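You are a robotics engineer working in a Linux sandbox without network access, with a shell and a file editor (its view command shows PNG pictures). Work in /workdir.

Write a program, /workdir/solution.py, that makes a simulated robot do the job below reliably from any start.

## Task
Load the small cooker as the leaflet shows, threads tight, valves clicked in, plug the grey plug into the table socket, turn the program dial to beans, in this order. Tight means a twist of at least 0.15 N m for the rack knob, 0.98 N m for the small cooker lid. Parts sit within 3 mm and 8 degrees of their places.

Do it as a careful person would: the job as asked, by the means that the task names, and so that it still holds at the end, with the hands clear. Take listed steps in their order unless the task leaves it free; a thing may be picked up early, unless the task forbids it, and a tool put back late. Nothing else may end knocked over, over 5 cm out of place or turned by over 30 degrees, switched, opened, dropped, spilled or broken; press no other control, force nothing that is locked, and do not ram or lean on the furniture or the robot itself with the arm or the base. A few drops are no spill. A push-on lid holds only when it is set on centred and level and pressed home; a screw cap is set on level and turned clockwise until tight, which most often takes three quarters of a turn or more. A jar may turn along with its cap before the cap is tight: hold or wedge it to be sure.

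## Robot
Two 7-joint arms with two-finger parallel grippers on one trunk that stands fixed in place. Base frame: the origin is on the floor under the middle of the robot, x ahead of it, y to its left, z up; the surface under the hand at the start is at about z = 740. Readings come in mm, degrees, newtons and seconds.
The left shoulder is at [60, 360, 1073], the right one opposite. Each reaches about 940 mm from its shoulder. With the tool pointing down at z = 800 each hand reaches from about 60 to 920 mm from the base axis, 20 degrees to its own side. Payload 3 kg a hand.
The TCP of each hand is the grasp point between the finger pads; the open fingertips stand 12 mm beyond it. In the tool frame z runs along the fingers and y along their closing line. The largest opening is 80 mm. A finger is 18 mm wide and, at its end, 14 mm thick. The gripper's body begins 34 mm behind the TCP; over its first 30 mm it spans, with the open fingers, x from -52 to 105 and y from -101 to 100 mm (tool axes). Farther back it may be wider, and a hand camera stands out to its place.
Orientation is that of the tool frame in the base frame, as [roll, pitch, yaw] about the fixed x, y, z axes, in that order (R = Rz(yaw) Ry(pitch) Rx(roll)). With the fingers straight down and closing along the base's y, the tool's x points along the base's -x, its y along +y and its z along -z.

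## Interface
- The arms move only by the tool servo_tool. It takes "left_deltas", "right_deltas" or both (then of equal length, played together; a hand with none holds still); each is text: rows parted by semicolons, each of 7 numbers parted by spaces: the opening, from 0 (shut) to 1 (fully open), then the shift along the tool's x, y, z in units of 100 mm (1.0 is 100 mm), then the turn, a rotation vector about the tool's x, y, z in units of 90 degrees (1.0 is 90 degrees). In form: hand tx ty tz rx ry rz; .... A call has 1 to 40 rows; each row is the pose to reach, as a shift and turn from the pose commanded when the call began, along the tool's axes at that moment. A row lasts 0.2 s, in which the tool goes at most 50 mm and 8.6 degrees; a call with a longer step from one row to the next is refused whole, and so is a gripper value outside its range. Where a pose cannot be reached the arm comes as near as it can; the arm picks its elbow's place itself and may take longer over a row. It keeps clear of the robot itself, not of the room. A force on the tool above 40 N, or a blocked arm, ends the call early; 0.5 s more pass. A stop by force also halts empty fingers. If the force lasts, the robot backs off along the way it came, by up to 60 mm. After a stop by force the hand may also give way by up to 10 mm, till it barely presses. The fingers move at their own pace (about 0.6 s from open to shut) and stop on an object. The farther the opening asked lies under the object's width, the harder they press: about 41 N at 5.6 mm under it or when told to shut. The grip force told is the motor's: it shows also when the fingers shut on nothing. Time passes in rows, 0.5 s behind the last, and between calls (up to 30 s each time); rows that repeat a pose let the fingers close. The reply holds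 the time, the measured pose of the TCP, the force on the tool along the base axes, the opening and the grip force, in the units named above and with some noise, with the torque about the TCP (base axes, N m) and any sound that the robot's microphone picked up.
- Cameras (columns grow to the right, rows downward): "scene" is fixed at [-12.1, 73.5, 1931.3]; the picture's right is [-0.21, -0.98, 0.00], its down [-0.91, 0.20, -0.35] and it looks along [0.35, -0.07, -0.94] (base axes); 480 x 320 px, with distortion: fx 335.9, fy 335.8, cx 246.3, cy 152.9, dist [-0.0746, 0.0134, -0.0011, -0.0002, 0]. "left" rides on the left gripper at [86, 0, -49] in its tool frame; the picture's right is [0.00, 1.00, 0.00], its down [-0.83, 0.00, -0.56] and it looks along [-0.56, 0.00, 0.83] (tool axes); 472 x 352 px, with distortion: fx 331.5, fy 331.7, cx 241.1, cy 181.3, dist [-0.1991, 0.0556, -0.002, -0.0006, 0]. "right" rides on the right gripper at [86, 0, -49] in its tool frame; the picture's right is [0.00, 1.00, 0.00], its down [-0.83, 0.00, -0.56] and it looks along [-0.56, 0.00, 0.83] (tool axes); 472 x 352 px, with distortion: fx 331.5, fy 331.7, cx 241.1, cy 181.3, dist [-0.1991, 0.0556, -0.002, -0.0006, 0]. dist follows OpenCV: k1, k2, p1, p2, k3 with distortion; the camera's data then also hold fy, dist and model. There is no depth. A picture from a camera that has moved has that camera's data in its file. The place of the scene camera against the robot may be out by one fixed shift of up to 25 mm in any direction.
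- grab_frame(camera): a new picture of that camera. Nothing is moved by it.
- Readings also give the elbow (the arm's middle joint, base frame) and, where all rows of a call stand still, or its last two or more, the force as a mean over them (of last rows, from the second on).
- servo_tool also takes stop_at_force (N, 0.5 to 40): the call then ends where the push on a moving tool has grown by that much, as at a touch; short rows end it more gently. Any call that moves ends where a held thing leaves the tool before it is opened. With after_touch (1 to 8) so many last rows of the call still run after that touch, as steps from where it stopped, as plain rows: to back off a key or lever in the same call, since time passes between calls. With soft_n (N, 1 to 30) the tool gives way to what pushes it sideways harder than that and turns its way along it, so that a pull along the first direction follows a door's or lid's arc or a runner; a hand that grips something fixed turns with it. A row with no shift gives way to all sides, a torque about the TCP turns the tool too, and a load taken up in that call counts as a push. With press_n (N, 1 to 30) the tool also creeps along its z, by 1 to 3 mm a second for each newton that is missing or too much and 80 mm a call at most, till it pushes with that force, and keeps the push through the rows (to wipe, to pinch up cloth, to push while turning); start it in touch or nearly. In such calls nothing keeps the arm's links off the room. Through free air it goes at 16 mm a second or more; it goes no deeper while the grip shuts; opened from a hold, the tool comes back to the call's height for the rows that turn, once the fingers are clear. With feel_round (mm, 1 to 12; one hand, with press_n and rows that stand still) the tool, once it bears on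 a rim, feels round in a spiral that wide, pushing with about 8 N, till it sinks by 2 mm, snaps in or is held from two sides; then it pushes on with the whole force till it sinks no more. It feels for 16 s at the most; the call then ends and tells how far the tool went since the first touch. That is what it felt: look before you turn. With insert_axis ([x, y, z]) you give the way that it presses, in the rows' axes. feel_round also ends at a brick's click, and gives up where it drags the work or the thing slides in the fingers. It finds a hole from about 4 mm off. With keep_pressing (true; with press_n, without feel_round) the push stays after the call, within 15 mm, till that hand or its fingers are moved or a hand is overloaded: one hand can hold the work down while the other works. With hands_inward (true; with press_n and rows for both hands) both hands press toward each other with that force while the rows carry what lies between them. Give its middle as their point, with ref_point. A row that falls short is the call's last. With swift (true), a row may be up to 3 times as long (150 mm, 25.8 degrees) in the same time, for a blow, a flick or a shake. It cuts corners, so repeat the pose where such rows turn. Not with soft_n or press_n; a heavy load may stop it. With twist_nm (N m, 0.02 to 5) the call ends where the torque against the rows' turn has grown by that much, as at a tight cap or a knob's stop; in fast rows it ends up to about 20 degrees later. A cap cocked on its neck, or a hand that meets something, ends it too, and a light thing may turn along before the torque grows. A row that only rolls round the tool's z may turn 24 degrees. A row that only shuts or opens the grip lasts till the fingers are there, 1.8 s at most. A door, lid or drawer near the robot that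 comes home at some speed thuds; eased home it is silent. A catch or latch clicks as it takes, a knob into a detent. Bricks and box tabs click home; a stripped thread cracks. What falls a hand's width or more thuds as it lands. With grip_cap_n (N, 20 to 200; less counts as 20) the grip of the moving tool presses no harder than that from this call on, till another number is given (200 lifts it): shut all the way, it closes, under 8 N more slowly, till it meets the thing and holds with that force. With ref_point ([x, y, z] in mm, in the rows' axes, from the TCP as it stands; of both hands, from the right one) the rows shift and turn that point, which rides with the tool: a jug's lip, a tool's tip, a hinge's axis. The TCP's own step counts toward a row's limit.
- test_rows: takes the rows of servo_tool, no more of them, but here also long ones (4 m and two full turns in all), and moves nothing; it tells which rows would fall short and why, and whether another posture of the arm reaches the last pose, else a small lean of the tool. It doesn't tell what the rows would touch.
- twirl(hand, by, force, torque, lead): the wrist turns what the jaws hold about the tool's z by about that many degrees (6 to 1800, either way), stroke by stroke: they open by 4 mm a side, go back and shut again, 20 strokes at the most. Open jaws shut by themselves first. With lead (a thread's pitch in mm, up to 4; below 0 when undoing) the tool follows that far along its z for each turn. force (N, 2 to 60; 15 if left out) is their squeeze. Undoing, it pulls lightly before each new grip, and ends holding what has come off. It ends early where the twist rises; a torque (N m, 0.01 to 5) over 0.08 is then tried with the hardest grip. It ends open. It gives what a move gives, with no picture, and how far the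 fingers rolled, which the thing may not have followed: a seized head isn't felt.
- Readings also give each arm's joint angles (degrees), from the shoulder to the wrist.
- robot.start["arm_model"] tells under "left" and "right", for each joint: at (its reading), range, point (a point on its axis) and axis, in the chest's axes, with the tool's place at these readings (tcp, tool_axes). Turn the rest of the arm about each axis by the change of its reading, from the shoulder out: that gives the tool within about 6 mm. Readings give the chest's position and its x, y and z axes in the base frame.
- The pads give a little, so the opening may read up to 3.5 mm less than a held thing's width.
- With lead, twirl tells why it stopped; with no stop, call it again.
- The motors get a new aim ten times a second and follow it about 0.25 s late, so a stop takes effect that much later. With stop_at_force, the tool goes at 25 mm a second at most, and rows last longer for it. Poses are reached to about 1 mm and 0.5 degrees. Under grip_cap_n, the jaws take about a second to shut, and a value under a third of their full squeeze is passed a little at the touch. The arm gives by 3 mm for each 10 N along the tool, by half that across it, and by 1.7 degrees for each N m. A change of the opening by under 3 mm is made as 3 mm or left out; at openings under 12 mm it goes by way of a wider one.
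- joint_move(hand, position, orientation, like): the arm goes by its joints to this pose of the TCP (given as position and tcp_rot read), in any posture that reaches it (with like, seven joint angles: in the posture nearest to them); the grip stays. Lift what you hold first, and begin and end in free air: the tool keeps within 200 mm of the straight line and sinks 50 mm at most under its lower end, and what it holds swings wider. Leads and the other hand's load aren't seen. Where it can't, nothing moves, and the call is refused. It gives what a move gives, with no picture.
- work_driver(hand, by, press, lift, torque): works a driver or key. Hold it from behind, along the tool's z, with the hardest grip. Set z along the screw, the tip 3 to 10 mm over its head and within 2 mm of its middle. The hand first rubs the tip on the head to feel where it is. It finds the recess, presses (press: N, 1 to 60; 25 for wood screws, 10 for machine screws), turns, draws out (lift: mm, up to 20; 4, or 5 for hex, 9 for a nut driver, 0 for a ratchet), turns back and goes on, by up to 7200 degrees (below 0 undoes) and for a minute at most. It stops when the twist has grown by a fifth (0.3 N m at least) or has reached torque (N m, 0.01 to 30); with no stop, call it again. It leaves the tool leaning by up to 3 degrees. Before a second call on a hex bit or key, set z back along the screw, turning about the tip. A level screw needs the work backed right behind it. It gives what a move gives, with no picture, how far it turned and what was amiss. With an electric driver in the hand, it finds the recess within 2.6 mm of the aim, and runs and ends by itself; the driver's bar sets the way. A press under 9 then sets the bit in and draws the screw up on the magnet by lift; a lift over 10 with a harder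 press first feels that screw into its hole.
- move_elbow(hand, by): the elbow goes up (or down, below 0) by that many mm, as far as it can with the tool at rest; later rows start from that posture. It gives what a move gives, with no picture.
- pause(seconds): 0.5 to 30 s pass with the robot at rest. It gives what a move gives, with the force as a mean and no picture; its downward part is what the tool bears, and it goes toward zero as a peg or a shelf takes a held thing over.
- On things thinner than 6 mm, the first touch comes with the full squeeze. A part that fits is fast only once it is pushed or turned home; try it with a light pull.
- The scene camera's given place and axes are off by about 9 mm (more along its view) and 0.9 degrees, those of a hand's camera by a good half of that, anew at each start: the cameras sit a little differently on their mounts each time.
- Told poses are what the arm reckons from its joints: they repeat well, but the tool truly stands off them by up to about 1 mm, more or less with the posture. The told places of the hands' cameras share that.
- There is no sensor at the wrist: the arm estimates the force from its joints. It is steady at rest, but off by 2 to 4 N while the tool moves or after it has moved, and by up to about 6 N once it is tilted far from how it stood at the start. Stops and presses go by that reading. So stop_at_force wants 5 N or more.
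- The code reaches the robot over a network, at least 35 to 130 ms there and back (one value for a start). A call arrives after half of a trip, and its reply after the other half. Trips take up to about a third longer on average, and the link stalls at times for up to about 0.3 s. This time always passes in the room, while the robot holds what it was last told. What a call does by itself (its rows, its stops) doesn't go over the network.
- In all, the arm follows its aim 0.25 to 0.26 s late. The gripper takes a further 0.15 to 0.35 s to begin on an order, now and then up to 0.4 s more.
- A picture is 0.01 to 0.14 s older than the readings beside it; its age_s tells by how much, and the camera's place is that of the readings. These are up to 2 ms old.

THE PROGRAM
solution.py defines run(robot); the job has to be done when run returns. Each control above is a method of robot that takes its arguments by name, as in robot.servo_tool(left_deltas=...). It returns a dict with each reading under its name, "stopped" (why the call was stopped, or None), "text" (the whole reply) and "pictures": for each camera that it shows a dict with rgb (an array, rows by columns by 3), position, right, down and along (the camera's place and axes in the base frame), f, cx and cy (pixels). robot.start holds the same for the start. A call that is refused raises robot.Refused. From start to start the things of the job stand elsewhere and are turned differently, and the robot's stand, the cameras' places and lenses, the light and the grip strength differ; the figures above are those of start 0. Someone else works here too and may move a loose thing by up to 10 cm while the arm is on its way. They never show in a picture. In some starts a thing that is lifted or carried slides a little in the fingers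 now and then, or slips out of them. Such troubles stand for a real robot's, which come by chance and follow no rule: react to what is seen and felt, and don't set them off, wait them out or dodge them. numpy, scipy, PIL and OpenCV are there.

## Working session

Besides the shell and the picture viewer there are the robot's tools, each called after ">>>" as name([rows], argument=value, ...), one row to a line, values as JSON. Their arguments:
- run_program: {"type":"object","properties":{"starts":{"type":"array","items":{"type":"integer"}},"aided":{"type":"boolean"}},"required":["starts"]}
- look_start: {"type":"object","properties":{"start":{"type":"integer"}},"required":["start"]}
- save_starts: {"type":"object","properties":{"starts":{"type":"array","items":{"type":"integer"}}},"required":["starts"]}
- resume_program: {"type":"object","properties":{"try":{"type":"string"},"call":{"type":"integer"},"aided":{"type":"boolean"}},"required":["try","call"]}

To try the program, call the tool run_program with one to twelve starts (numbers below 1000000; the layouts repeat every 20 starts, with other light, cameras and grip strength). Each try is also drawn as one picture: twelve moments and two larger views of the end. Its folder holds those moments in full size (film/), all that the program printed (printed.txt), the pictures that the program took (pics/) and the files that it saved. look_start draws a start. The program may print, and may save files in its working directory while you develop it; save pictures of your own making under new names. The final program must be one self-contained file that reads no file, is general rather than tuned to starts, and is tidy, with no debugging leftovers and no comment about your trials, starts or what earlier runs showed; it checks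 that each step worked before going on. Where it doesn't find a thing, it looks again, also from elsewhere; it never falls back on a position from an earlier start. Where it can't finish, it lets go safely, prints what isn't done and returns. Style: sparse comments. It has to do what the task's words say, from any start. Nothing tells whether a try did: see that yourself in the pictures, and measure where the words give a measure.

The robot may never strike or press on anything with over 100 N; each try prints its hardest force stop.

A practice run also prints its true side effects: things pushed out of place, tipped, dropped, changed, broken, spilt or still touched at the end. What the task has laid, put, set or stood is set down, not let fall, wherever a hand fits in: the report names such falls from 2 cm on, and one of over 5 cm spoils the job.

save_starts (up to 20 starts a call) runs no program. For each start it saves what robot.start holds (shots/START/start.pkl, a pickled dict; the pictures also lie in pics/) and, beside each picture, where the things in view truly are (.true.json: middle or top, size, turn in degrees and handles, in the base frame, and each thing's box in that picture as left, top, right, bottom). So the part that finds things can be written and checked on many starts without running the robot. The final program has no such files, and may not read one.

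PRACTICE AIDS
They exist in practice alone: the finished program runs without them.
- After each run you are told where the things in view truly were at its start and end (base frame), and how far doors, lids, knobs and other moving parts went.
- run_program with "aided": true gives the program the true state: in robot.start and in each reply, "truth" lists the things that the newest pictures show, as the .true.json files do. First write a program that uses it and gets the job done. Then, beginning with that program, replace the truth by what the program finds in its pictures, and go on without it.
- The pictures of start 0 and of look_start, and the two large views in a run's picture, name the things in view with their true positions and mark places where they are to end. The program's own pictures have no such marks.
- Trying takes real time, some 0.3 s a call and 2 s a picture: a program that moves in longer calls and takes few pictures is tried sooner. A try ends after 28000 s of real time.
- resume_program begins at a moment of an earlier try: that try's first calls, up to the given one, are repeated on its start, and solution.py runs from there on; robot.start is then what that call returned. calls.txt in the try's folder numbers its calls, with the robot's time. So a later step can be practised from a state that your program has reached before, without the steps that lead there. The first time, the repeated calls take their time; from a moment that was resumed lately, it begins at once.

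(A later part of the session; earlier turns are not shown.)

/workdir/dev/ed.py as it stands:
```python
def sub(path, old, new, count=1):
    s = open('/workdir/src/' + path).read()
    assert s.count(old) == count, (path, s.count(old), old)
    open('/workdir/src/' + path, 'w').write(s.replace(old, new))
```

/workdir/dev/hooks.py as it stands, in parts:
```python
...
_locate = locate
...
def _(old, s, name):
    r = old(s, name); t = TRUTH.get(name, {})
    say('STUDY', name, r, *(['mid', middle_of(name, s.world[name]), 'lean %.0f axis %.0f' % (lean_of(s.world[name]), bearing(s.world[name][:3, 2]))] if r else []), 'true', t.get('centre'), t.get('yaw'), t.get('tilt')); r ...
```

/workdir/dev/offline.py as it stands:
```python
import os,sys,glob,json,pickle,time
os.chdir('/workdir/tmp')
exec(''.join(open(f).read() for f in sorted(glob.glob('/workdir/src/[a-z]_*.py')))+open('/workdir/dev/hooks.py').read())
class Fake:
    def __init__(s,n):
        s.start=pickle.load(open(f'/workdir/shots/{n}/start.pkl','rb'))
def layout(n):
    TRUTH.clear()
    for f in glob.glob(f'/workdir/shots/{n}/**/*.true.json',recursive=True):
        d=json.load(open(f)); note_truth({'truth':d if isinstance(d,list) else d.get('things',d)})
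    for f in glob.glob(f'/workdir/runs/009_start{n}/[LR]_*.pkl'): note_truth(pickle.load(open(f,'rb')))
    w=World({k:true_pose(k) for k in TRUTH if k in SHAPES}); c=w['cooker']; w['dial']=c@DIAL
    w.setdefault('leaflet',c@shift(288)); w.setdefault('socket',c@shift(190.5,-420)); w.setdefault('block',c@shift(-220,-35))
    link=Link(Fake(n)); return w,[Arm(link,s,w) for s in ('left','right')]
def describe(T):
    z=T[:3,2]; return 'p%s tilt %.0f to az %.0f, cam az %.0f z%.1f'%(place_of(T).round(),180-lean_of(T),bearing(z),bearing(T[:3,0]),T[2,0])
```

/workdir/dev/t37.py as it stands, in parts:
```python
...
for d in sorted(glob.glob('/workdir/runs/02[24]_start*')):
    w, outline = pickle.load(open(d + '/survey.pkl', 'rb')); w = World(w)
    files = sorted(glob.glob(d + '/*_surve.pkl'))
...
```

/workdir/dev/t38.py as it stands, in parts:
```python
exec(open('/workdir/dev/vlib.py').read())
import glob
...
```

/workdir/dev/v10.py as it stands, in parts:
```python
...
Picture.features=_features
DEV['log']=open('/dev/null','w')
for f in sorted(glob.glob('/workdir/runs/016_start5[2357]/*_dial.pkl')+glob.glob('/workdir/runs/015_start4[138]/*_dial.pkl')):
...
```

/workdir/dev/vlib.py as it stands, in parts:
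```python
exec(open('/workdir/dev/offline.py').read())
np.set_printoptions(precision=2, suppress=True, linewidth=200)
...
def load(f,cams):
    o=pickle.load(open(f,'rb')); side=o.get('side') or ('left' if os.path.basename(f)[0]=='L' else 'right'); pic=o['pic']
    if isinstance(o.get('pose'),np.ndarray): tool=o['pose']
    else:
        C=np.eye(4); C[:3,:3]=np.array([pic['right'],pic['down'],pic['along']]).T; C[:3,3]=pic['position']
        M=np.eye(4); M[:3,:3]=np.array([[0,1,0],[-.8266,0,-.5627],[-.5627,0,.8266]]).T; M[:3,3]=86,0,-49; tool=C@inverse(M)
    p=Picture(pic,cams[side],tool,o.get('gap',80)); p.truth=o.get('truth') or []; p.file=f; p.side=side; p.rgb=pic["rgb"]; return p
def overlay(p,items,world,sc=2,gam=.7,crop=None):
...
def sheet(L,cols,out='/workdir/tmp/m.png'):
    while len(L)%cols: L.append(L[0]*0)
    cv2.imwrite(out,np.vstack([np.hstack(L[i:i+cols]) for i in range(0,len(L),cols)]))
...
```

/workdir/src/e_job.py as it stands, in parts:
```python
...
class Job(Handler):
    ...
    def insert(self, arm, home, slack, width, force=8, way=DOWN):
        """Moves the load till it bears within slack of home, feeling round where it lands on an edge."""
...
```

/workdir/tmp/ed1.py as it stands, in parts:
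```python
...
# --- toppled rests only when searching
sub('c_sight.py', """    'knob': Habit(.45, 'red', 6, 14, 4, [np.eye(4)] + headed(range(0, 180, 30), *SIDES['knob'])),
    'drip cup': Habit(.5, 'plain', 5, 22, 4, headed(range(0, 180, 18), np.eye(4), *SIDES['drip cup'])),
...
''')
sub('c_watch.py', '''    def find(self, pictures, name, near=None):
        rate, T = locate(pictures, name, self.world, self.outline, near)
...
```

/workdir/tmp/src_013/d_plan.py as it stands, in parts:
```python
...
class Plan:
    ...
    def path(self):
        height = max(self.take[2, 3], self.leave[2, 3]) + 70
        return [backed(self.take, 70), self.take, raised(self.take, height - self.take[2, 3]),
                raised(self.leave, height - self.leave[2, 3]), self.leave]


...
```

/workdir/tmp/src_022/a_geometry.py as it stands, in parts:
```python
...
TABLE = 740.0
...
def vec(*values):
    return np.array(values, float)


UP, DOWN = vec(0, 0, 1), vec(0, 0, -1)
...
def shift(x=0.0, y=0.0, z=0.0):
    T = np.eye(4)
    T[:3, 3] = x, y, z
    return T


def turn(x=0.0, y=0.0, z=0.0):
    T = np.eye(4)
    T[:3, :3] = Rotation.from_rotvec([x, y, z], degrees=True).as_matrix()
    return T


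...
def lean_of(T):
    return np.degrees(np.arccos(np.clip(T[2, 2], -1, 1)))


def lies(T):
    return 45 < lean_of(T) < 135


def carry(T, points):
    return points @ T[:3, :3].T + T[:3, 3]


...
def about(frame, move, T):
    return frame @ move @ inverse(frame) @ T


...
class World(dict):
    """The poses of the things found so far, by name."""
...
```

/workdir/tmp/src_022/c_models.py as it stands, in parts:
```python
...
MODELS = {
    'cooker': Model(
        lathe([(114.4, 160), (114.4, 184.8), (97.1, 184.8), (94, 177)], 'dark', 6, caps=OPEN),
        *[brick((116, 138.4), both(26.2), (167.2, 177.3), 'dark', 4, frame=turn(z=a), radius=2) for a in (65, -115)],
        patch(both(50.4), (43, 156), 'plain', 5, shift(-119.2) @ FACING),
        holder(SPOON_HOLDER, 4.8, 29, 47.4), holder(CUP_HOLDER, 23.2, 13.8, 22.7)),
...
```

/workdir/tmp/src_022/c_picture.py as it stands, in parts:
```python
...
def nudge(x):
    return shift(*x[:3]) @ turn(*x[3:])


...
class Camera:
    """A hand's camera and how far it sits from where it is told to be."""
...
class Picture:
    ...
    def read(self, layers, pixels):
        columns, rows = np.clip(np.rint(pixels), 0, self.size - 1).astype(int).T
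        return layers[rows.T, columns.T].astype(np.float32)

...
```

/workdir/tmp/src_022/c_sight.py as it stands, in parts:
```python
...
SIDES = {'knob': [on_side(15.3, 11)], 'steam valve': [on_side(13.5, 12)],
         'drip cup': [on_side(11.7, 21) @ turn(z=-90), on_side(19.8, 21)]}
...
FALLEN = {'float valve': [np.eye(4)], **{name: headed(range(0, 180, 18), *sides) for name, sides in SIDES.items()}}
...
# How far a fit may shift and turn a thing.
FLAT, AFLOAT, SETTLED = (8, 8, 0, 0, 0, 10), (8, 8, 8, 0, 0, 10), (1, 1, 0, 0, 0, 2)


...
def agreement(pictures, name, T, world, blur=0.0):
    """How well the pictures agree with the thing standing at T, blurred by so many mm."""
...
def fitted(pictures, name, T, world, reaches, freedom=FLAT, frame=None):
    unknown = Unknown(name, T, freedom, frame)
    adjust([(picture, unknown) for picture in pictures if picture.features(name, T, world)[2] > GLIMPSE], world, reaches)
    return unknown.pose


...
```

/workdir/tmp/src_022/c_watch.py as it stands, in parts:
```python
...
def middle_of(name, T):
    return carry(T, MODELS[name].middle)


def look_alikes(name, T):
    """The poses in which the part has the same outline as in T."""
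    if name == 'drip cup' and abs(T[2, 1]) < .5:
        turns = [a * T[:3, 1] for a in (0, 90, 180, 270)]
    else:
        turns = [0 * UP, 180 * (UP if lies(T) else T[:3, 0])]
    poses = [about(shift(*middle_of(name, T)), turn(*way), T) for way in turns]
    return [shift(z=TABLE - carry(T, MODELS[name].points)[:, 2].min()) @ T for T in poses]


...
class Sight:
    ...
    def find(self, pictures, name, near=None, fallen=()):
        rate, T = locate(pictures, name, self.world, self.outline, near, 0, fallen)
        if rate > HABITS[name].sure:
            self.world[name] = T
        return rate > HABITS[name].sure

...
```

```bash
cd /workdir; python - <<'EOF'
import sys; sys.path.insert(0, '/workdir/dev')
from ed import sub
sub('c_watch.py', '''    if name == 'drip cup' and abs(T[2, 1]) < .5:
        turns = [a * T[:3, 1] for a in (0, 90, 180, 270)]
    else:
        turns = [0 * UP, 180 * (UP if lies(T) else T[:3, 0])]
    poses = [about(shift(*middle_of(name, T)), turn(*way), T) for way in turns]
    return [shift(z=TABLE - carry(T, MODELS[name].points)[:, 2].min()) @ T for T in poses]
''', '''    if name == 'drip cup' and abs(T[2, 1]) < .7:
        return [tipped(name, T, a * T[:3, 1]) for a in (0, 90, 180, 270)]
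    return [T, tipped(name, T, 180 * T[:3, int(abs(T[2, 1]) > .7)])]


def propped(pictures, name, T, world):
    """The best rate and pose for a part near T that may lean on something."""
    poses = [tipped(name, other, vec(x, y, 0)) for other in look_alikes(name, T)
             for x, y in itertools.product((0, -20, 20), repeat=2)]
    poses = [fitted(pictures, name, T, world, (14, 10, 7, 4, 2), TUMBLED, shift(*middle_of(name, T))) for T in poses]
    return max(((agreement(pictures, name, T, world), T) for T in poses), key=lambda pair: pair[0])
''')
sub('c_watch.py', '''def look_alikes(name, T):
''', '''def tipped(name, T, rotvec):
    """T turned about the part's middle and set back on the table."""
    T = about(shift(*middle_of(name, T)), turn(*rotvec), T)
    return shift(z=TABLE - carry(T, MODELS[name].points)[:, 2].min()) @ T


def look_alikes(name, T):
''')
sub('c_sight.py', '''FLAT, AFLOAT, SETTLED = (8, 8, 0, 0, 0, 10), (8, 8, 8, 0, 0, 10), (1, 1, 0, 0, 0, 2)
''', '''SETTLED, FLAT, AFLOAT, TUMBLED = (1, 1, 0, 0, 0, 2), (8, 8, 0, 0, 0, 10), (8, 8, 8, 0, 0, 10), (10, 10, 10, 20, 20, 20)
''')
EOF
cat > dev/t39.py <<'EOF'
exec(open('/workdir/dev/vlib.py').read())
DEV['log'] = open('/dev/null', 'w')
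for d in sorted(glob.glob('/workdir/runs/02[1-4]_start*/')):
    if not os.path.exists(d + 'survey.pkl'): continue
    w0, outline = pickle.load(open(d + 'survey.pkl', 'rb'))
    groups = []; last = []
    for l in open(d + 'log.txt'):
        if l.startswith('   look'): last.append(l.split()[1])
        if l.startswith(('   UNEVEN', '   REFIT')): last = []
        if l.startswith('   LOCATE'): cur = last; last = []
        if l.startswith('STUDY'): groups.append((cur, [n for n in SIDES if n in l][0], l[l.find('true'):].strip()))
    for g, name, true in groups[:10]:
        if not g: continue
        os_ = [pickle.load(open(d + n + '.pkl', 'rb')) for n in g]; cams = {}
        for o in os_: c = Camera(); c.error = o['error']; c.offset = nudge(o['error']); cams[o['side']] = c
        pics = [load(d + n + '.pkl', cams) for n in g]; w = World(os_[0]['world']); t0 = time.time()
        c = eval(true[5:true.find(']') + 1])
        rate, T = _locate(pics, name, w, outline, vec(*c), 0, FALLEN[name])
        if T is None: print(g, 'none'); continue
        r, S = propped(pics, name, T, w)
        print(d[-12:], name, len(g), '%.2f' % rate, (middle_of(name, T) - c).round(), 'lean %.0f' % lean_of(T), '-> %.2f' % r, (middle_of(name, S) - c).round(), 'lean %.0f' % lean_of(S), 'true', true.split()[-1], '%.1fs' % (time.time() - t0), flush=True)
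EOF
export OMP_NUM_THREADS=1 OPENBLAS_NUM_THREADS=1; time python dev/t39.py
```

```text
021_start73/ knob 3 0.79 [-1.  0.  1.] lean 90 -> 0.81 [-2.  1.  1.] lean 97 true 85 0.9s
021_start73/ knob 3 0.78 [ 48. -25.  -3.] lean 0 -> 0.82 [ 47. -25.  -0.] lean 1 true 85 1.0s
021_start73/ knob 3 0.82 [-1.  1.  0.] lean 90 -> 0.83 [-1.  1.  0.] lean 87 true 87 0.9s
021_start73/ knob 3 0.83 [-1.  1.  0.] lean 90 -> 0.83 [-0.  1.  0.] lean 87 true 87 0.9s
021_start73/ knob 3 0.82 [-1.  1.  0.] lean 90 -> 0.84 [-0.  1. -0.] lean 87 true 87 0.8s
021_start73/ knob 3 0.83 [-0.  0.  0.] lean 90 -> 0.83 [-0.  1. -0.] lean 88 true 87 0.8s
021_start73/ knob 3 0.83 [-1.  1.  0.] lean 90 -> 0.83 [-1.  1.  0.] lean 88 true 87 0.8s
021_start73/ knob 3 0.82 [-1.  1.  0.] lean 90 -> 0.83 [-1.  0. -1.] lean 89 true 87 0.9s
021_start73/ knob 3 0.82 [-0.  1.  0.] lean 90 -> 0.83 [-0.  0. -0.] lean 88 true 87 0.8s
021_start73/ knob 3 0.82 [-1.  2.  0.] lean 90 -> 0.83 [-1.  2.  0.] lean 86 true 87 0.8s
021_start74/ knob 3 0.78 [-0.  0.  0.] lean 0 -> 0.82 [-0.  1.  3.] lean 1 true 180 0.9s
021_start74/ knob 3 0.79 [-0.  0.  0.] lean 0 -> 0.83 [-0.  1.  3.] lean 1 true 180 0.9s
021_start74/ knob 3 0.82 [-1.  1.  0.] lean 90 -> 0.83 [-1.  1.  1.] lean 89 true 88 0.9s
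021_start74/ knob 3 0.83 [-2.  2.  0.] lean 90 -> 0.83 [-2.  2.  0.] lean 89 true 88 0.9s
021_start74/ knob 3 0.75 [59. 76. -4.] lean 0 -> 0.84 [58. 76. -1.] lean 1 true 88 1.0s
021_start74/ knob 3 0.82 [-1.  2.  0.] lean 90 -> 0.82 [-1.  3.  0.] lean 91 true 90 0.9s
021_start74/ knob 3 0.76 [0. 2. 0.] lean 0 -> 0.84 [-1.  3.  1.] lean 179 true 180 1.0s
021_start74/ knob 3 0.81 [-1.  3.  0.] lean 90 -> 0.81 [-1.  3.  1.] lean 92 true 90 0.9s
021_start74/ knob 3 0.75 [1. 2. 0.] lean 0 -> 0.84 [-1.  2.  1.] lean 178 true 180 0.9s
021_start74/ knob 3 0.81 [-1.  3.  0.] lean 90 -> 0.82 [-1.  2.  1.] lean 89 true 90 0.8s
021_start75/ knob 1 0.76 [1. 1. 0.] lean 0 -> 0.78 [-0.  1. -1.] lean 3 true 0 0.3s
021_start75/ knob 3 0.83 [0. 1. 0.] lean 0 -> 0.83 [0. 1. 0.] lean 0 true 0 0.8s
021_start75/ knob 3 0.80 [-0.  2.  0.] lean 0 -> 0.83 [0. 1. 0.] lean 179 true 180 0.8s
021_start75/ knob 3 0.78 [-0.  1.  0.] lean 0 -> 0.83 [0. 1. 2.] lean 1 true 180 0.8s
['412_steam', '415_steam', '419_steam'] none
['437_steam', '440_steam', '443_steam'] none
['455_steam', '458_steam', '461_steam'] none
021_start75/ drip cup 3 0.05 [106.  47.  -9.] lean 90 -> 0.13 [103.  51. -10.] lean 111 true 0 0.6s
021_start76/ knob 3 0.75 [0. 0. 1.] lean 90 -> 0.79 [ 1. -0.  1.] lean 87 true 90 0.8s
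021_start76/ knob 3 0.77 [ 1. -0.  1.] lean 90 -> 0.80 [ 0. -1.  0.] lean 89 true 90 0.9s
['123_steam', '126_steam', '132_steam'] none
['152_steam', '156_steam', '159_steam'] none
021_start76/ steam valve 3 0.60 [-1.  0.  0.] lean 90 -> 0.61 [-1. -0.  0.] lean 90 true 88 0.8s
021_start76/ steam valve 3 0.52 [-24.   7.  -1.] lean 0 -> 0.61 [-25.   8.  -0.] lean 179 true 88 0.9s
['354_drip', '357_drip'] none
022_start81/ knob 1 0.85 [-1.  0.  0.] lean 0 -> 0.84 [ 2. -1.  3.] lean 14 true 0 0.3s
022_start81/ knob 3 0.79 [ 1. -1.  0.] lean 90 -> 0.83 [-1.  0.  1.] lean 90 true 90 0.8s
022_start81/ knob 3 0.84 [-1. -0.  0.] lean 0 -> 0.84 [-1. -0.  1.] lean 2 true 0 0.9s
022_start81/ steam valve 2 0.62 [-0. -1.  0.] lean 0 -> 0.63 [-0. -1. -0.] lean 2 true 0 0.6s
022_start81/ steam valve 3 0.54 [-1. -2.  0.] lean 90 -> 0.65 [-0. -0.  1.] lean 89 true 90 0.9s
022_start81/ steam valve 3 0.60 [-0.  0.  0.] lean 0 -> 0.64 [0. 0. 1.] lean 2 true 0 0.9s
022_start83/ steam valve 1 0.59 [ 0. -1.  0.] lean 0 -> 0.65 [-1.  1.  2.] lean 179 true 180 0.4s
022_start83/ steam valve 3 0.62 [ 1. -0.  0.] lean 90 -> 0.62 [ 0. -1.  0.] lean 90 true 90 1.0s
022_start83/ steam valve 3 0.57 [-0. -1.  0.] lean 0 -> 0.61 [-0. -1. -0.] lean 0 true 0 0.9s
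022_start83/ drip cup 2 0.82 [-0. -0.  0.] lean 0 -> 0.84 [-0. -1. -0.] lean 1 true 0 1.3s
022_start84/ knob 3 0.79 [-0. -0.  0.] lean 90 -> 0.81 [-1.  1. -0.] lean 90 true 88 0.9s
022_start84/ knob 3 0.85 [-1.  1.  0.] lean 0 -> 0.85 [-1.  1.  0.] lean 0 true 0 0.9s
022_start84/ steam valve 3 0.66 [-2.  1.  0.] lean 0 -> 0.67 [-2.  1.  0.] lean 1 true 0 0.9s
022_start84/ drip cup 3 0.84 [-1. -0.  0.] lean 0 -> 0.85 [-1. -0.  0.] lean 1 true 0 2.3s
024_start90/ drip cup 2 0.43 [ 7.  1. -7.] lean 90 -> 0.59 [ 4.  1. -1.] lean 93 true 67 0.9s
024_start90/ drip cup 1 0.42 [ 6. -1. -7.] lean 90 -> 0.85 [ 2. -0. -1.] lean 67 true 67 0.5s
024_start90/ drip cup 2 0.43 [ 6.  2. -7.] lean 90 -> 0.62 [ 4.  1. -5.] lean 95 true 67 0.9s
024_start90/ drip cup 2 0.45 [ 6.  2. -7.] lean 90 -> 0.58 [ 5.  1. -4.] lean 85 true 67 0.9s
024_start90/ drip cup 2 0.44 [ 6.  2. -7.] lean 90 -> 0.64 [ 5.  1. -4.] lean 86 true 67 0.9s
024_start90/ drip cup 2 0.35 [ 5. -5. -7.] lean 90 -> 0.62 [2. 0. 2.] lean 94 true 67 0.9s
024_start90/ drip cup 2 0.45 [ 7.  2. -7.] lean 90 -> 0.61 [ 4.  1. -5.] lean 95 true 67 0.9s
024_start90/ drip cup 1 0.41 [ 6. -1. -7.] lean 90 -> 0.86 [ 2.  0. -1.] lean 67 true 67 0.5s
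024_start90/ drip cup 2 0.45 [ 6.  2. -7.] lean 90 -> 0.60 [ 5.  1. -3.] lean 102 true 67 0.9s
024_start90/ drip cup 2 0.45 [ 6.  2. -7.] lean 90 -> 0.61 [ 3.  0. -1.] lean 90 true 67 0.9s
real	0m49.271s
user	0m48.228s
sys	0m0.280s
```

```bash
cd /workdir; cat > dev/t40.py <<'EOF'
exec(open('/workdir/dev/vlib.py').read())
DEV['log'] = open('/dev/null', 'w')
d = '/workdir/runs/024_start90/'; name = 'drip cup'
w0, outline = pickle.load(open(d + 'survey.pkl', 'rb'))
def get(g):
    os_ = [pickle.load(open(d + n + '_drip.pkl', 'rb')) for n in g]; cams = {}
    for o in os_: c = Camera(); c.error = o['error']; c.offset = nudge(o['error']); cams[o['side']] = c
    return [load(d + n + '_drip.pkl', cams) for n in g], World(os_[0]['world'])
pics, w = get(['365']); T = _locate(pics, name, w, outline, vec(400, -70, 750), 0, FALLEN[name])[1]; r, true = propped(pics, name, T, w); print(r, true)
pics, w = get(['347', '350']); T = _locate(pics, name, w, outline, vec(400, -70, 750), 0, FALLEN[name])[1]; r, S = propped(pics, name, T, w); print(T, r, S, sep='\n')
true2 = fitted(pics, name, true, w, (4, 2), TUMBLED, shift(*middle_of(name, true))); print(agreement(pics, name, true2, w))
sheet([overlay(p, [(name, X)], w, 2, crop=(260, 260)) for p in pics for X in (T, S, true2)], 3)
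EOF
export OMP_NUM_THREADS=1 OPENBLAS_NUM_THREADS=1; python dev/t40.py
```

```text
0.8529103544927291 [[  0.91   0.15  -0.39 411.26]
 [ -0.42   0.36  -0.83 -55.13]
 [  0.01   0.92   0.39 749.38]
 [  0.     0.     0.     1.  ]]
[[  0.38  -0.     0.92 387.86]
 [  0.92  -0.    -0.38 -62.62]
 [  0.     1.     0.   751.7 ]
 [  0.     0.     0.     1.  ]]
0.5870322633073622
[[ -0.35   0.06  -0.94 424.81]
 [ -0.91   0.23   0.35 -80.09]
 [  0.24   0.97  -0.03 758.19]
 [  0.     0.     0.     1.  ]]
0.8676252696027539
```

View /workdir/tmp/m.png

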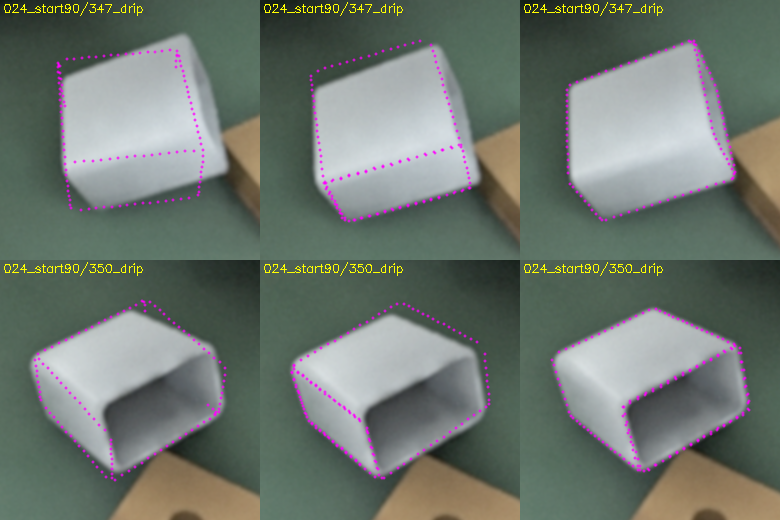

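```bash
cd /workdir && wc -l src/*.py && cat src/e_job.py
```

```text
  268 src/a_geometry.py
  341 src/b_arm.py
  141 src/c_models.py
  194 src/c_picture.py
  174 src/c_sight.py
  207 src/c_watch.py
  187 src/d_plan.py
  543 src/e_job.py
 2055 total


# Heights over the cooker's foot at which the stacked parts sit.
SEATED = {'pot': 60, 'rack': 63, 'bean pan': 79, 'rice pan': 121, 'knob': 163, 'lid': 186}
SMALL = ('knob', 'steam valve', 'float valve', 'drip cup')
BEANS = 90


class Handler:
    """Picks parts up, carries them and sets them down."""

    def __init__(self, robot):
        self.link, self.world = Link(robot), World(robot=np.eye(4))
        self.arms = [Arm(self.link, side, self.world) for side in ('left', 'right')]
        self.arms[0].partner, self.arms[1].partner = self.arms[::-1]
        self.sight = Sight(self.link, self.arms, self.world)
        self.done, self.shunned, self.last_seen = [], [], {}

    def loose(self):
        return [name for name in GRIPS if name not in self.done]

    def easiest(self, arm, name, poses, gap):
        return poses[np.argmin(tool_costs(self.world, arm, name, poses, gap, raised) + [arm.off(T) / 100 for T in poses])]

    def fetch(self, errand):
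        """Picks the part up with a grip that serves for the errand; returns the plan."""
        name = errand.name
        for _ in range(12):
            if name not in self.world:
                self.sight.search(name, self.last_seen.get(name))
            task = self.righting(name) if self.toppled(name) else errand
            plan = make_plan(self.world, self.arms, task, self.shunned)
            if (plan is None or plan.cost > 32) and self.make_room(task, plan):
                continue
            if plan is None:
                raise Failed('there is no way to take the %s' % name)
            if task is not errand:
                self.move_aside(name, plan)
                self.world.pop(name, None)
            elif self.take(name, plan):
                return plan
        raise Failed('the %s could not be picked up' % name)

    def toppled(self, name):
        return name in SIDES and lean_of(self.world[name]) > 45

    def righting(self, name):
        """The errand that tips a toppled part a quarter turn nearer to standing."""
        rest = np.eye(4) if lies(self.world[name]) else SIDES[name][0]
        return Errand(name, free_spots(self.world, self.sight.outline, name, rest), TOPPLED_GRIPS[name])

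    def approach(self, plan):
        plan.arm.partner.park()
        plan.arm.opening = plan.grip.opening
        if plan.arm.travel(plan.path[0], plan.path[1:]):
            return True
        self.shunned.append(plan)
        return False

    def take(self, name, plan):
        """Grips and lifts the part; tells whether that worked."""
        arm, grip = plan.arm, plan.grip
        expected = plan.take @ inverse(grip.tool)
        self.last_seen[name] = place = middle_of(name, expected)
        if not self.approach(plan):
            return False
        if not self.sight.follow_up([self.sight.look(arm)], name):
            self.sight.search(name, place)
            if apart(aligned(name, self.world[name], expected), expected) > 12 or not self.approach(plan):
                return False
        take = aligned(name, self.world[name], expected) @ grip.tool
        if apart(take, plan.take) > 30 or self.world.room_at([take], hand_points(grip.opening), [name], floor=15)[0] < 0:
            return False
        arm.line(backed(take, 32))
        near = backed(take, 5)
        arm.play(between(arm.pose, near, 5, 7) + between(near, take, 1, 7) + [take], stop_at_force=9)
        if arm.off(take) < 5:
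            arm.jaws(0, grip_cap_n=25 if name == 'drip cup' else 200)
        if abs(arm.gap - grip.width) > 2.5:
            arm.jaws(grip.opening)
            arm.line(backed(take, 70), 20)
            self.shunned.append(plan)
            self.sight.review(place, self.loose())
            return False
        missed = inverse(arm.pose) @ take
        arm.in_hand = shift(missed[0, 3], 0, missed[2, 3]) @ turn(y=rotvec_of(missed)[1]) @ inverse(grip.tool)
        arm.load, arm.width = name, arm.gap
        del self.world[name]
        arm.trail = [arm.pose] + way_out(self.world, arm)
        if arm.play(arm.trail[1:])['stopped']:
            raise Failed('the %s could not be lifted' % name)
        return True

    def let_go(self, arm, wider=14, upward=False):
        name, resting = arm.load, arm.load_pose
        arm.jaws(arm.gap + wider)
        arm.load, self.world[name] = None, resting
        self.last_seen[name] = middle_of(name, resting)
        ends = [way(arm.pose, hover_of(name)) for way in (backed, raised)]
        arm.line(ends[1 if upward else np.argmin(arm.strains(ends) + (0, 2))], 25)

    def set_down(self, arm, trail):
        """Follows the trail down till the load rests, and lets go of it."""
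        name = arm.load
        arm.bring(trail[0], trail[-1:])
        arm.play(stations(trail + [raised(trail[-1], -2)], 4, 4), stop_at_force=7)
        arm.line(raised(arm.pose, 1.5))
        self.let_go(arm)
        self.world[name] = trail[-1] @ arm.in_hand
        self.sight.follow_up([self.sight.look(arm)], name)

    def move_aside(self, name, plan):
        if self.take(name, plan):
            self.set_down(plan.arm, [raised(plan.leave, 35), plan.leave])

    def make_room(self, errand, direct):
        """Moves the part to a spot from which it is easier to take, or else a neighbour out of its way."""
        name, world = errand.name, self.world
        if name not in LOOSE_GRIPS:
            return False
        tries, rest, grips = 0, None, LOOSE_GRIPS[name]
        if self.toppled(name):
            rest, grips = put_at(world[name], UP * (world[name][2, 3] - TABLE)), TOPPLED_GRIPS[name]
        for spot in free_spots(world, self.sight.outline, name, rest):
            later = make_plan(World(world, **{name: spot}), self.arms, errand)
            if later and later.cost < 28:
                plan = make_plan(world, self.arms, Errand(name, spins(name, spot), grips), self.shunned)
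                if plan and plan.cost < (direct.cost - 10 if direct else 1000):
                    self.move_aside(name, plan)
                    return True
                tries += 1
                if tries == 3:
                    break
        here = place_of(world[name])
        neighbours = [other for other in SMALL if other in world and other in self.loose() and other != name]
        for other in sorted(neighbours, key=lambda other: norm(place_of(world[other]) - here)) if direct is None else ():
            if norm(place_of(world[other]) - here) < 160:
                spots = [T for T in free_spots(world, self.sight.outline, other) if norm(place_of(T) - here) > 180]
                plan = make_plan(world, self.arms, Errand(other, spots, LOOSE_GRIPS[other]), self.shunned) if spots else None
                if plan:
                    self.move_aside(other, plan)
                    return True
        return False

    def recover(self):
        """Empties the hands after a failure, putting a load back where it was taken from."""
        for arm in self.arms:
            if arm.load and arm.opening == 0:
                arm.width = 0
                arm.jaws(0)
            if arm.holding:
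                name = arm.load
                self.set_down(arm, arm.trail[::-1])
                if name in SIDES:
                    self.world.pop(name, None)
            elif arm.load:
                self.last_seen[arm.load], arm.load = middle_of(arm.load, arm.load_pose), None
                arm.jaws(60)
                arm.line(raised(arm.pose, 60))


class Job(Handler):
    def seat(self, name):
        return self.world['cooker'] @ shift(z=SEATED[name])

    def over(self, name, below):
        return put_at(self.seat(name), vec(*self.world[below][:2, 3], self.seat(name)[2, 3]))

    def bring(self, name, goal, entry, way=DOWN, twist=0):
        """Fetches the part and holds it entry mm short of goal; returns the arm and the tool's pose at the goal."""
        plan = self.fetch(Errand(name, spins(name, goal), GRIPS[name], entry + 25, twist))
        arm = plan.arm
        home = plan.leave @ inverse(arm.in_hand @ plan.grip.tool)
        if not arm.travel(shift(*-way * (entry + 25)) @ home, [home, home @ turn(z=twist)]):
            self.shunned.append(plan)
            raise Failed('there is no way to carry the %s' % name)
        arm.go(shift(*-way * entry) @ home)
        return arm, home

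    def insert(self, arm, home, slack, width, force=8, way=DOWN):
        """Moves the load till it bears within slack of home, feeling round where it lands on an edge."""
        entry = arm.pose
        for _ in range(3):
            arm.touch(way * (arm.short_of(home, way) + 8), force)
            if arm.short_of(home, way) >= slack:
                arm.feel(way, 10, width)
            if -5.5 < arm.short_of(home, way) < slack:
                return
            if norm(rotvec_of(inverse(entry) @ arm.pose)) > 6:
                break
        arm.line(shift(*way * arm.short_of(entry, way)) @ arm.pose, 10)
        raise Failed('the %s does not go in' % arm.load)

    def confirm(self, arm, name, goal, tolerance=7):
        """Checks by eye that the part is at goal. One that cannot be made out counts as there if it is nowhere else."""
        self.world[name], target = goal, middle_of(name, goal)

        def there():
            return norm(middle_of(name, self.world[name]) - target) < tolerance

        pictures = []
        if name in SEATED and name != 'lid':
            seen = self.sight.gauge(arm, name)
        else:
            pictures.append(self.sight.look(arm))
            seen = self.sight.refit(pictures, name, goal, AFLOAT)
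        if seen and there():
            return
        pictures += self.sight.inspect(target, 200 + MODELS[name].size, slants=(5, 25), arm=arm)
        if not self.sight.refit(pictures, name, goal, AFLOAT):
            try:
                self.sight.search(name, target)
            except Failed:
                self.world[name] = goal
        if not there():
            raise Failed('the %s is not in its place' % name)

    def check_cooker(self):
        """Looks at the cooker from both sides and follows it, with what is in it, if it has moved."""
        before, pictures = self.world['cooker'], []
        for holder in (CUP_HOLDER, SPOON_HOLDER):
            target = place_of(before @ holder)
            outward = bearing(target - place_of(before))
            pictures += self.sight.inspect(target * .5 + place_of(before @ shift(z=240)) * .5, 300, 1,
                                           outward + 180 + vec(-25, 0, 25), (20, 30))
        riders = {name: inverse(before) @ self.world[name] for name in ['cooker', 'dial', *self.done]
                  if name in self.world and name != 'plug'}
        if not self.sight.refit(pictures, 'cooker', before):
            top = 'lid' if 'lid' in riders else 'cooker'
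            rate, found = locate(pictures, top, self.world.without(*riders), self.sight.outline,
                                 place_of(before), SEATED.get(top, 0))
            if rate > .3:
                self.world.update({name: found @ inverse(riders[top]) @ T for name, T in riders.items()})
                self.sight.refit(pictures, 'cooker', self.world['cooker'])
        self.world.update({name: self.world['cooker'] @ T for name, T in riders.items()})
        return pictures

    def load_pot(self):
        """The fingers do not fit between pot and cooker, so it sinks the last bit alone."""
        arm, home = self.bring('pot', raised(self.seat('pot'), 17), 121)
        self.insert(arm, home, 8, 6, 10)
        arm.line(raised(arm.pose, 1.5))
        self.let_go(arm, 30)
        self.confirm(arm, 'pot', self.seat('pot'))
        self.centre_pot(arm)

    def centre_pot(self, arm):
        """Pushes the pot to the middle of the cooker by its rim, if it stands aside."""
        middle = aim = place_of(self.seat('pot'))
        for pushes in range(4):
            off = (place_of(self.world['pot']) - middle) * vec(1, 1, 0)
            if norm(off) < 1.4:
                return
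            aim = aim - off * .5 * (pushes > 0)
            arm.opening = 30
            ends = [shift(*(aim + unit(off) * 85 + UP * 146)) @ pointing(bearing(off) + side) for side in both(90)]
            end = self.easiest(arm, 'pot', ends, 30)
            start = shift(*unit(off) * 11) @ end
            if not arm.travel(raised(start, 35), [start]):
                return
            arm.play(stations([arm.pose, start], 10) + between(start, end, 2, 5) + [end] * 2)
            arm.line(end)
            arm.play([start, raised(start, 20), raised(start, 45)])
            self.move_stack(-off, ['pot'])
            if not self.sight.gauge(arm, 'pot'):
                return

    def move_stack(self, way, more=()):
        for name in ('rack', 'bean pan', 'rice pan', 'knob', *more):
            if name in self.world and norm(place_of(self.world[name])[:2] - place_of(self.world['cooker'])[:2]) < 20:
                self.world[name] = shift(*way) @ self.world[name]

    def middle(self):
        return (place_of(self.world['pot']) + place_of(self.world['cooker'])) / 2 * vec(1, 1, 0)

    def load_rack(self):
        goal = put_at(self.seat('rack'), self.middle() + UP * self.seat('rack')[2, 3]) @ turn(z=34)
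        arm, home = self.bring('rack', goal, 150)
        self.insert(arm, home, 6, 3)
        self.let_go(arm, 30)
        self.confirm(arm, 'rack', goal, 6)

    def load_pan(self, name, below):
        """The hand reaches no deeper than the upper pan's place; the lower pan slides down the post from there."""
        arm, home = self.bring(name, raised(self.over('rice pan', below), 2), 84)
        self.insert(arm, home, 6, 5)
        self.let_go(arm, 25)
        self.confirm(arm, name, self.over(name, below))

    def screw_knob(self):
        goal = self.over('knob', 'rice pan')
        arm, home = self.bring('knob', goal, 18)
        self.insert(arm, home, 8, 3, 6)
        start = arm.pose[2, 3]
        for turns in range(1, 12):
            reply = self.link.call('twirl', hand=arm.side, by=360, force=20, torque=.25, lead=1)
            arm.opening, tight = arm.gap, 'twist' in (reply['stopped'] or '')
            if tight:
                break
            arm.line(upright_at(self.middle() + UP * max(start - turns, home[2, 3]), arm.pose), 2)
        if not tight or turns < 5:
            self.unscrew_knob(arm)
            raise Failed('the knob does not screw down')
        self.let_go(arm)
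        self.confirm(arm, 'knob', goal)

    def unscrew_knob(self, arm):
        for _ in range(4):
            self.link.call('twirl', hand=arm.side, by=-1800, force=20, lead=-1)
            if arm.gap < arm.width + 4:
                arm.opening = 0
                return
        self.let_go(arm)

    def centre_stack(self):
        """Loading may have shifted the pot in the cooker and the rack in the pot."""
        arm = min(self.arms, key=lambda arm: norm(place_of(arm.pose) - place_of(self.seat('knob'))))
        if not self.sight.gauge(arm, 'knob'):
            return
        self.centre_pot(arm)
        self.centre_rack(arm)
        pot, knob, cooker = (self.world[name][:2, 3] for name in ('pot', 'knob', 'cooker'))
        if max(norm(pot - cooker), norm(knob - cooker), norm(knob - pot)) > 2.8:
            raise Failed('the pot and the rack are not in the middle')

    def centre_rack(self, arm):
        """Lifts the rack a little by its knob and sets it in the middle, if it stands aside."""
        tools = [S @ GRIPS['knob'][0].tool for S in ROUND]
        grip = self.easiest(arm, 'knob', [self.seat('knob') @ tool for tool in tools], 45)
        aim = self.middle()
        for moves in range(4):
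            knob = place_of(self.world['knob']) * vec(1, 1, 0)
            off = knob - self.middle()
            grip, arm.opening = put_at(grip, knob + UP * grip[2, 3]), 45
            if norm(off) < 1.5 or not arm.travel(raised(grip, 40), [grip]):
                return
            aim = aim - off * .5 * (moves > 0)
            arm.go(raised(grip, 15))
            arm.line(grip, 4, stop_at_force=9)
            arm.jaws(0, grip_cap_n=30)
            moved = shift(*(aim - knob)) @ grip
            arm.play(stations([grip, raised(grip, 11), raised(grip, 11), raised(moved, 11), raised(moved, 11), moved], 2)
                     + [moved] * 2)
            arm.jaws(45, grip_cap_n=200)
            arm.line(raised(moved, 50), 15)
            self.move_stack(-off)
            if not self.sight.gauge(arm, 'knob'):
                return

    def lock_lid(self):
        arm, home = self.bring('lid', self.seat('lid') @ turn(z=-54), 22, twist=66)
        arm.touch(DOWN * 30, 14)
        if not -5.5 < arm.short_of(home, DOWN) < 11:
            arm.touch(UP * 25, 17)
            raise Failed('the lid does not go on')
        axis, begun, twists = shift(*place_of(self.world['cooker'])), arm.pose, []

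        def swivel(angle, **options):
            """Turns the lid clockwise and yields to the side, so that the cooker is not dragged along."""
            relief, start = arm.reading('contact_force') * vec(.11, .11, 0), arm.pose
            rows = [shift(*relief * f) @ about(axis, turn(z=-angle * f), start)
                    for f in np.linspace(0, 1, int(abs(angle)) // 3 + 2)[1:]]
            arm.play(rows + rows[-1:] * 3, **options)
            return -heading_change(begun, arm.pose)

        for stroke in (9, 12, 12, 7, 5, 5, 4, 3, 3, 3, 3):
            turned = swivel(stroke, press_n=26)
            twists.append(arm.reading('moment')[2])
            if np.mean(twists[-2:]) > 1.33:
                break
        if turned < 38 or np.mean(sorted(twists)[-2:]) < 1.15:
            for _ in range(4):
                swivel(-turned / 4)
            for _ in range(6):
                swivel(-4)
                if not arm.touch(UP * 25, 17):
                    break
                arm.line(raised(arm.pose, begun[2, 3] - arm.pose[2, 3]), 5)
            raise Failed('the lid does not lock')
        self.let_go(arm, 30)
        self.confirm(arm, 'lid', self.seat('lid') @ turn(z=-90))
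        self.sight.refit(self.check_cooker(), 'lid', self.world['lid'], SETTLED)

    def try_sideways(self, arm):
        """A valve that has slid up in the fingers only seems to be in its hole; one that is in resists a push."""
        start = raised(arm.pose, 1)
        arm.line(start)
        held = arm.line(start @ shift(y=5), .8, stop_at_force=5)['stopped']
        arm.line(start if held else raised(start, 15))
        if not held:
            raise Failed('the %s does not go in' % arm.load)

    def fit_valve(self, name, goal, entry):
        clicks = self.link.clicks
        arm, home = self.bring(name, raised(goal, 4), entry)
        self.insert(arm, home, 3, 4, 6)
        if name == 'steam valve':
            arm.press(DOWN, 22, 5)
        elif self.link.clicks == clicks:
            self.try_sideways(arm)
        self.let_go(arm, 13, upward=True)
        self.confirm(arm, name, goal, 10)
        tops = [put_at(goal, place_of(self.world[name])) @ S @ shift(0, 7, 36) @ pointing() for S in ROUND]
        top = self.easiest(arm, name, tops, 0)
        for force in (22, 30):
            if self.link.clicks > clicks:
                return
            arm.opening = 0
            arm.bring(raised(top, 30), [top])
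            arm.go(raised(top, 10))
            arm.touch(DOWN * 16, 6)
            arm.press(DOWN, force, 5)
            arm.line(raised(arm.pose, 70), 25)
            self.confirm(arm, name, goal)
        if self.link.clicks == clicks:
            raise Failed('the %s does not click in' % name)

    def stow_cup(self):
        goal = self.world['cooker'] @ CUP_HOLDER @ shift(z=-20)
        arm, home = self.bring('drip cup', goal, 28)
        self.insert(arm, home, 8, 4, 6)
        self.let_go(arm)
        self.confirm(arm, 'drip cup', goal, 5)

    def stow_spoon(self):
        """Dragged over the holder the spoon would turn in the fingers, so the slot is sought by single touches."""
        goal = self.world['cooker'] @ SPOON_HOLDER @ shift(z=-45)
        arm, home = self.bring('spoon', goal, 53)
        for aside in (0, 2.2, -2.2, 4.4, -4.4, 6.6, -6.6):
            arm.go(raised(shift(*goal[:3, 0] * aside) @ home, 53))
            if not arm.touch(DOWN * 18, 6):
                arm.touch(DOWN * 43, 8)
            if -5.5 < arm.short_of(home, DOWN) < 10:
                self.let_go(arm)
                return self.confirm(arm, 'spoon', goal, 5)
            arm.line(raised(arm.pose, 53 - arm.short_of(home, DOWN)), 10)
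        raise Failed('the spoon does not go in')

    def plug_in(self):
        if 'socket' not in self.world:
            self.sight.search('socket')
        socket = self.world['socket']
        pictures = self.sight.inspect(place_of(socket @ shift(z=45)), 220, 2, bearing(socket[:3, 0]) + vec(-30, 0, 30), (48, 58))
        if not self.sight.follow_up(pictures, 'socket'):
            raise Failed('the socket was not found')
        goal, way = self.world['socket'] @ shift(-3, 0, 34.8), self.world['socket'][:3, 0]
        clicks = self.link.clicks
        arm, home = self.bring('plug', goal, 26, way)
        self.insert(arm, home, 15, 3, 7, way)
        for force in (28, 30, 30):
            if self.link.clicks == clicks:
                arm.press(way, force)
        if self.link.clicks == clicks:
            arm.line(shift(*-way * 30) @ arm.pose, 10)
            raise Failed('the plug does not go home')
        self.let_go(arm, 18)
        self.confirm(arm, 'plug', goal)

    def set_dial(self):
        pivot = self.world['cooker'] @ DIAL

        def tool(roll, back=0):
            return pivot @ turn(x=roll) @ shift(-20 - back) @ pointing(180, -75)

        onward = [tool(-48), tool(0), tool(45)]
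        for arm in sorted(self.arms, key=lambda arm: arm.chain.best_postures(np.array([onward]), self.world)[1][0]):
            arm.partner.park()
            arm.opening = 55
            if arm.travel(tool(0, 50), onward):
                break
        else:
            raise Failed('the dial is out of reach')
        for _ in range(6):
            angle = self.sight.dial_angle(self.sight.look(arm))
            if angle > BEANS - 3.5:
                return
            roll = (angle + 55) % 90 - 55
            arm.opening = 55 if round((angle - roll) / 90) % 2 else 36
            arm.go(tool(roll, 26))
            arm.line(tool(roll), 5, stop_at_force=8)
            arm.jaws(0, grip_cap_n=20)
            roll = min(45, roll + BEANS + 4 - angle)
            arm.line(tool(roll), 5, 5)
            arm.jaws(arm.gap + 20)
            arm.line(tool(roll, 26), 10)
            arm.go(tool(0, 50))
        raise Failed('the dial does not reach beans')

    def steps(self):
        world = self.world
        return {
            'pot': self.load_pot,
            'rack': self.load_rack,
            'bean pan': lambda: self.load_pan('bean pan', 'rack'),
            'rice pan': lambda: self.load_pan('rice pan', 'bean pan'),
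            'knob': self.screw_knob,
            'centring': self.centre_stack,
            'lid': self.lock_lid,
            'steam valve': lambda: self.fit_valve('steam valve', world['lid'] @ STEAM_PIN @ shift(z=-11.8), 14),
            'float valve': lambda: self.fit_valve('float valve', world['lid'] @ FLOAT_SEAT @ shift(z=-10.5), 12),
            'drip cup': self.stow_cup,
            'spoon': self.stow_spoon,
            'plug': self.plug_in,
            'dial': self.set_dial,
        }

    def attempt(self, name, step):
        for tries in range(1, 6):
            try:
                if tries > 1 and self.sight.outline is not None:
                    self.recover()
                    self.check_cooker()
                return step()
            except Failed:
                if tries == 5:
                    raise

    def withdraw(self, arm):
        """Sets down whatever the hand still holds and takes the hand away."""
        if arm.holding:
            arm.touch(DOWN * (arm.pose[2, 3] - TABLE))
            self.let_go(arm)
        arm.travel(raised(arm.pose, max(0, 1100 - arm.pose[2, 3])))

    def run(self):
        steps = self.steps()
        try:
            self.attempt('survey', self.sight.survey)
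            for name, step in steps.items():
                self.attempt(name, step)
                self.done.append(name)
                self.shunned.clear()
        except Failed as failure:
            print('Stopped, as %s. Not done: %s.' % (failure, ', '.join(name for name in steps if name not in self.done)))
        for tidy_up in [self.recover] + [lambda arm=arm: self.withdraw(arm) for arm in self.arms]:
            try:
                tidy_up()
            except Failed as failure:
                print('While clearing the hands:', failure)


def run(robot):
    Job(robot).run()
```

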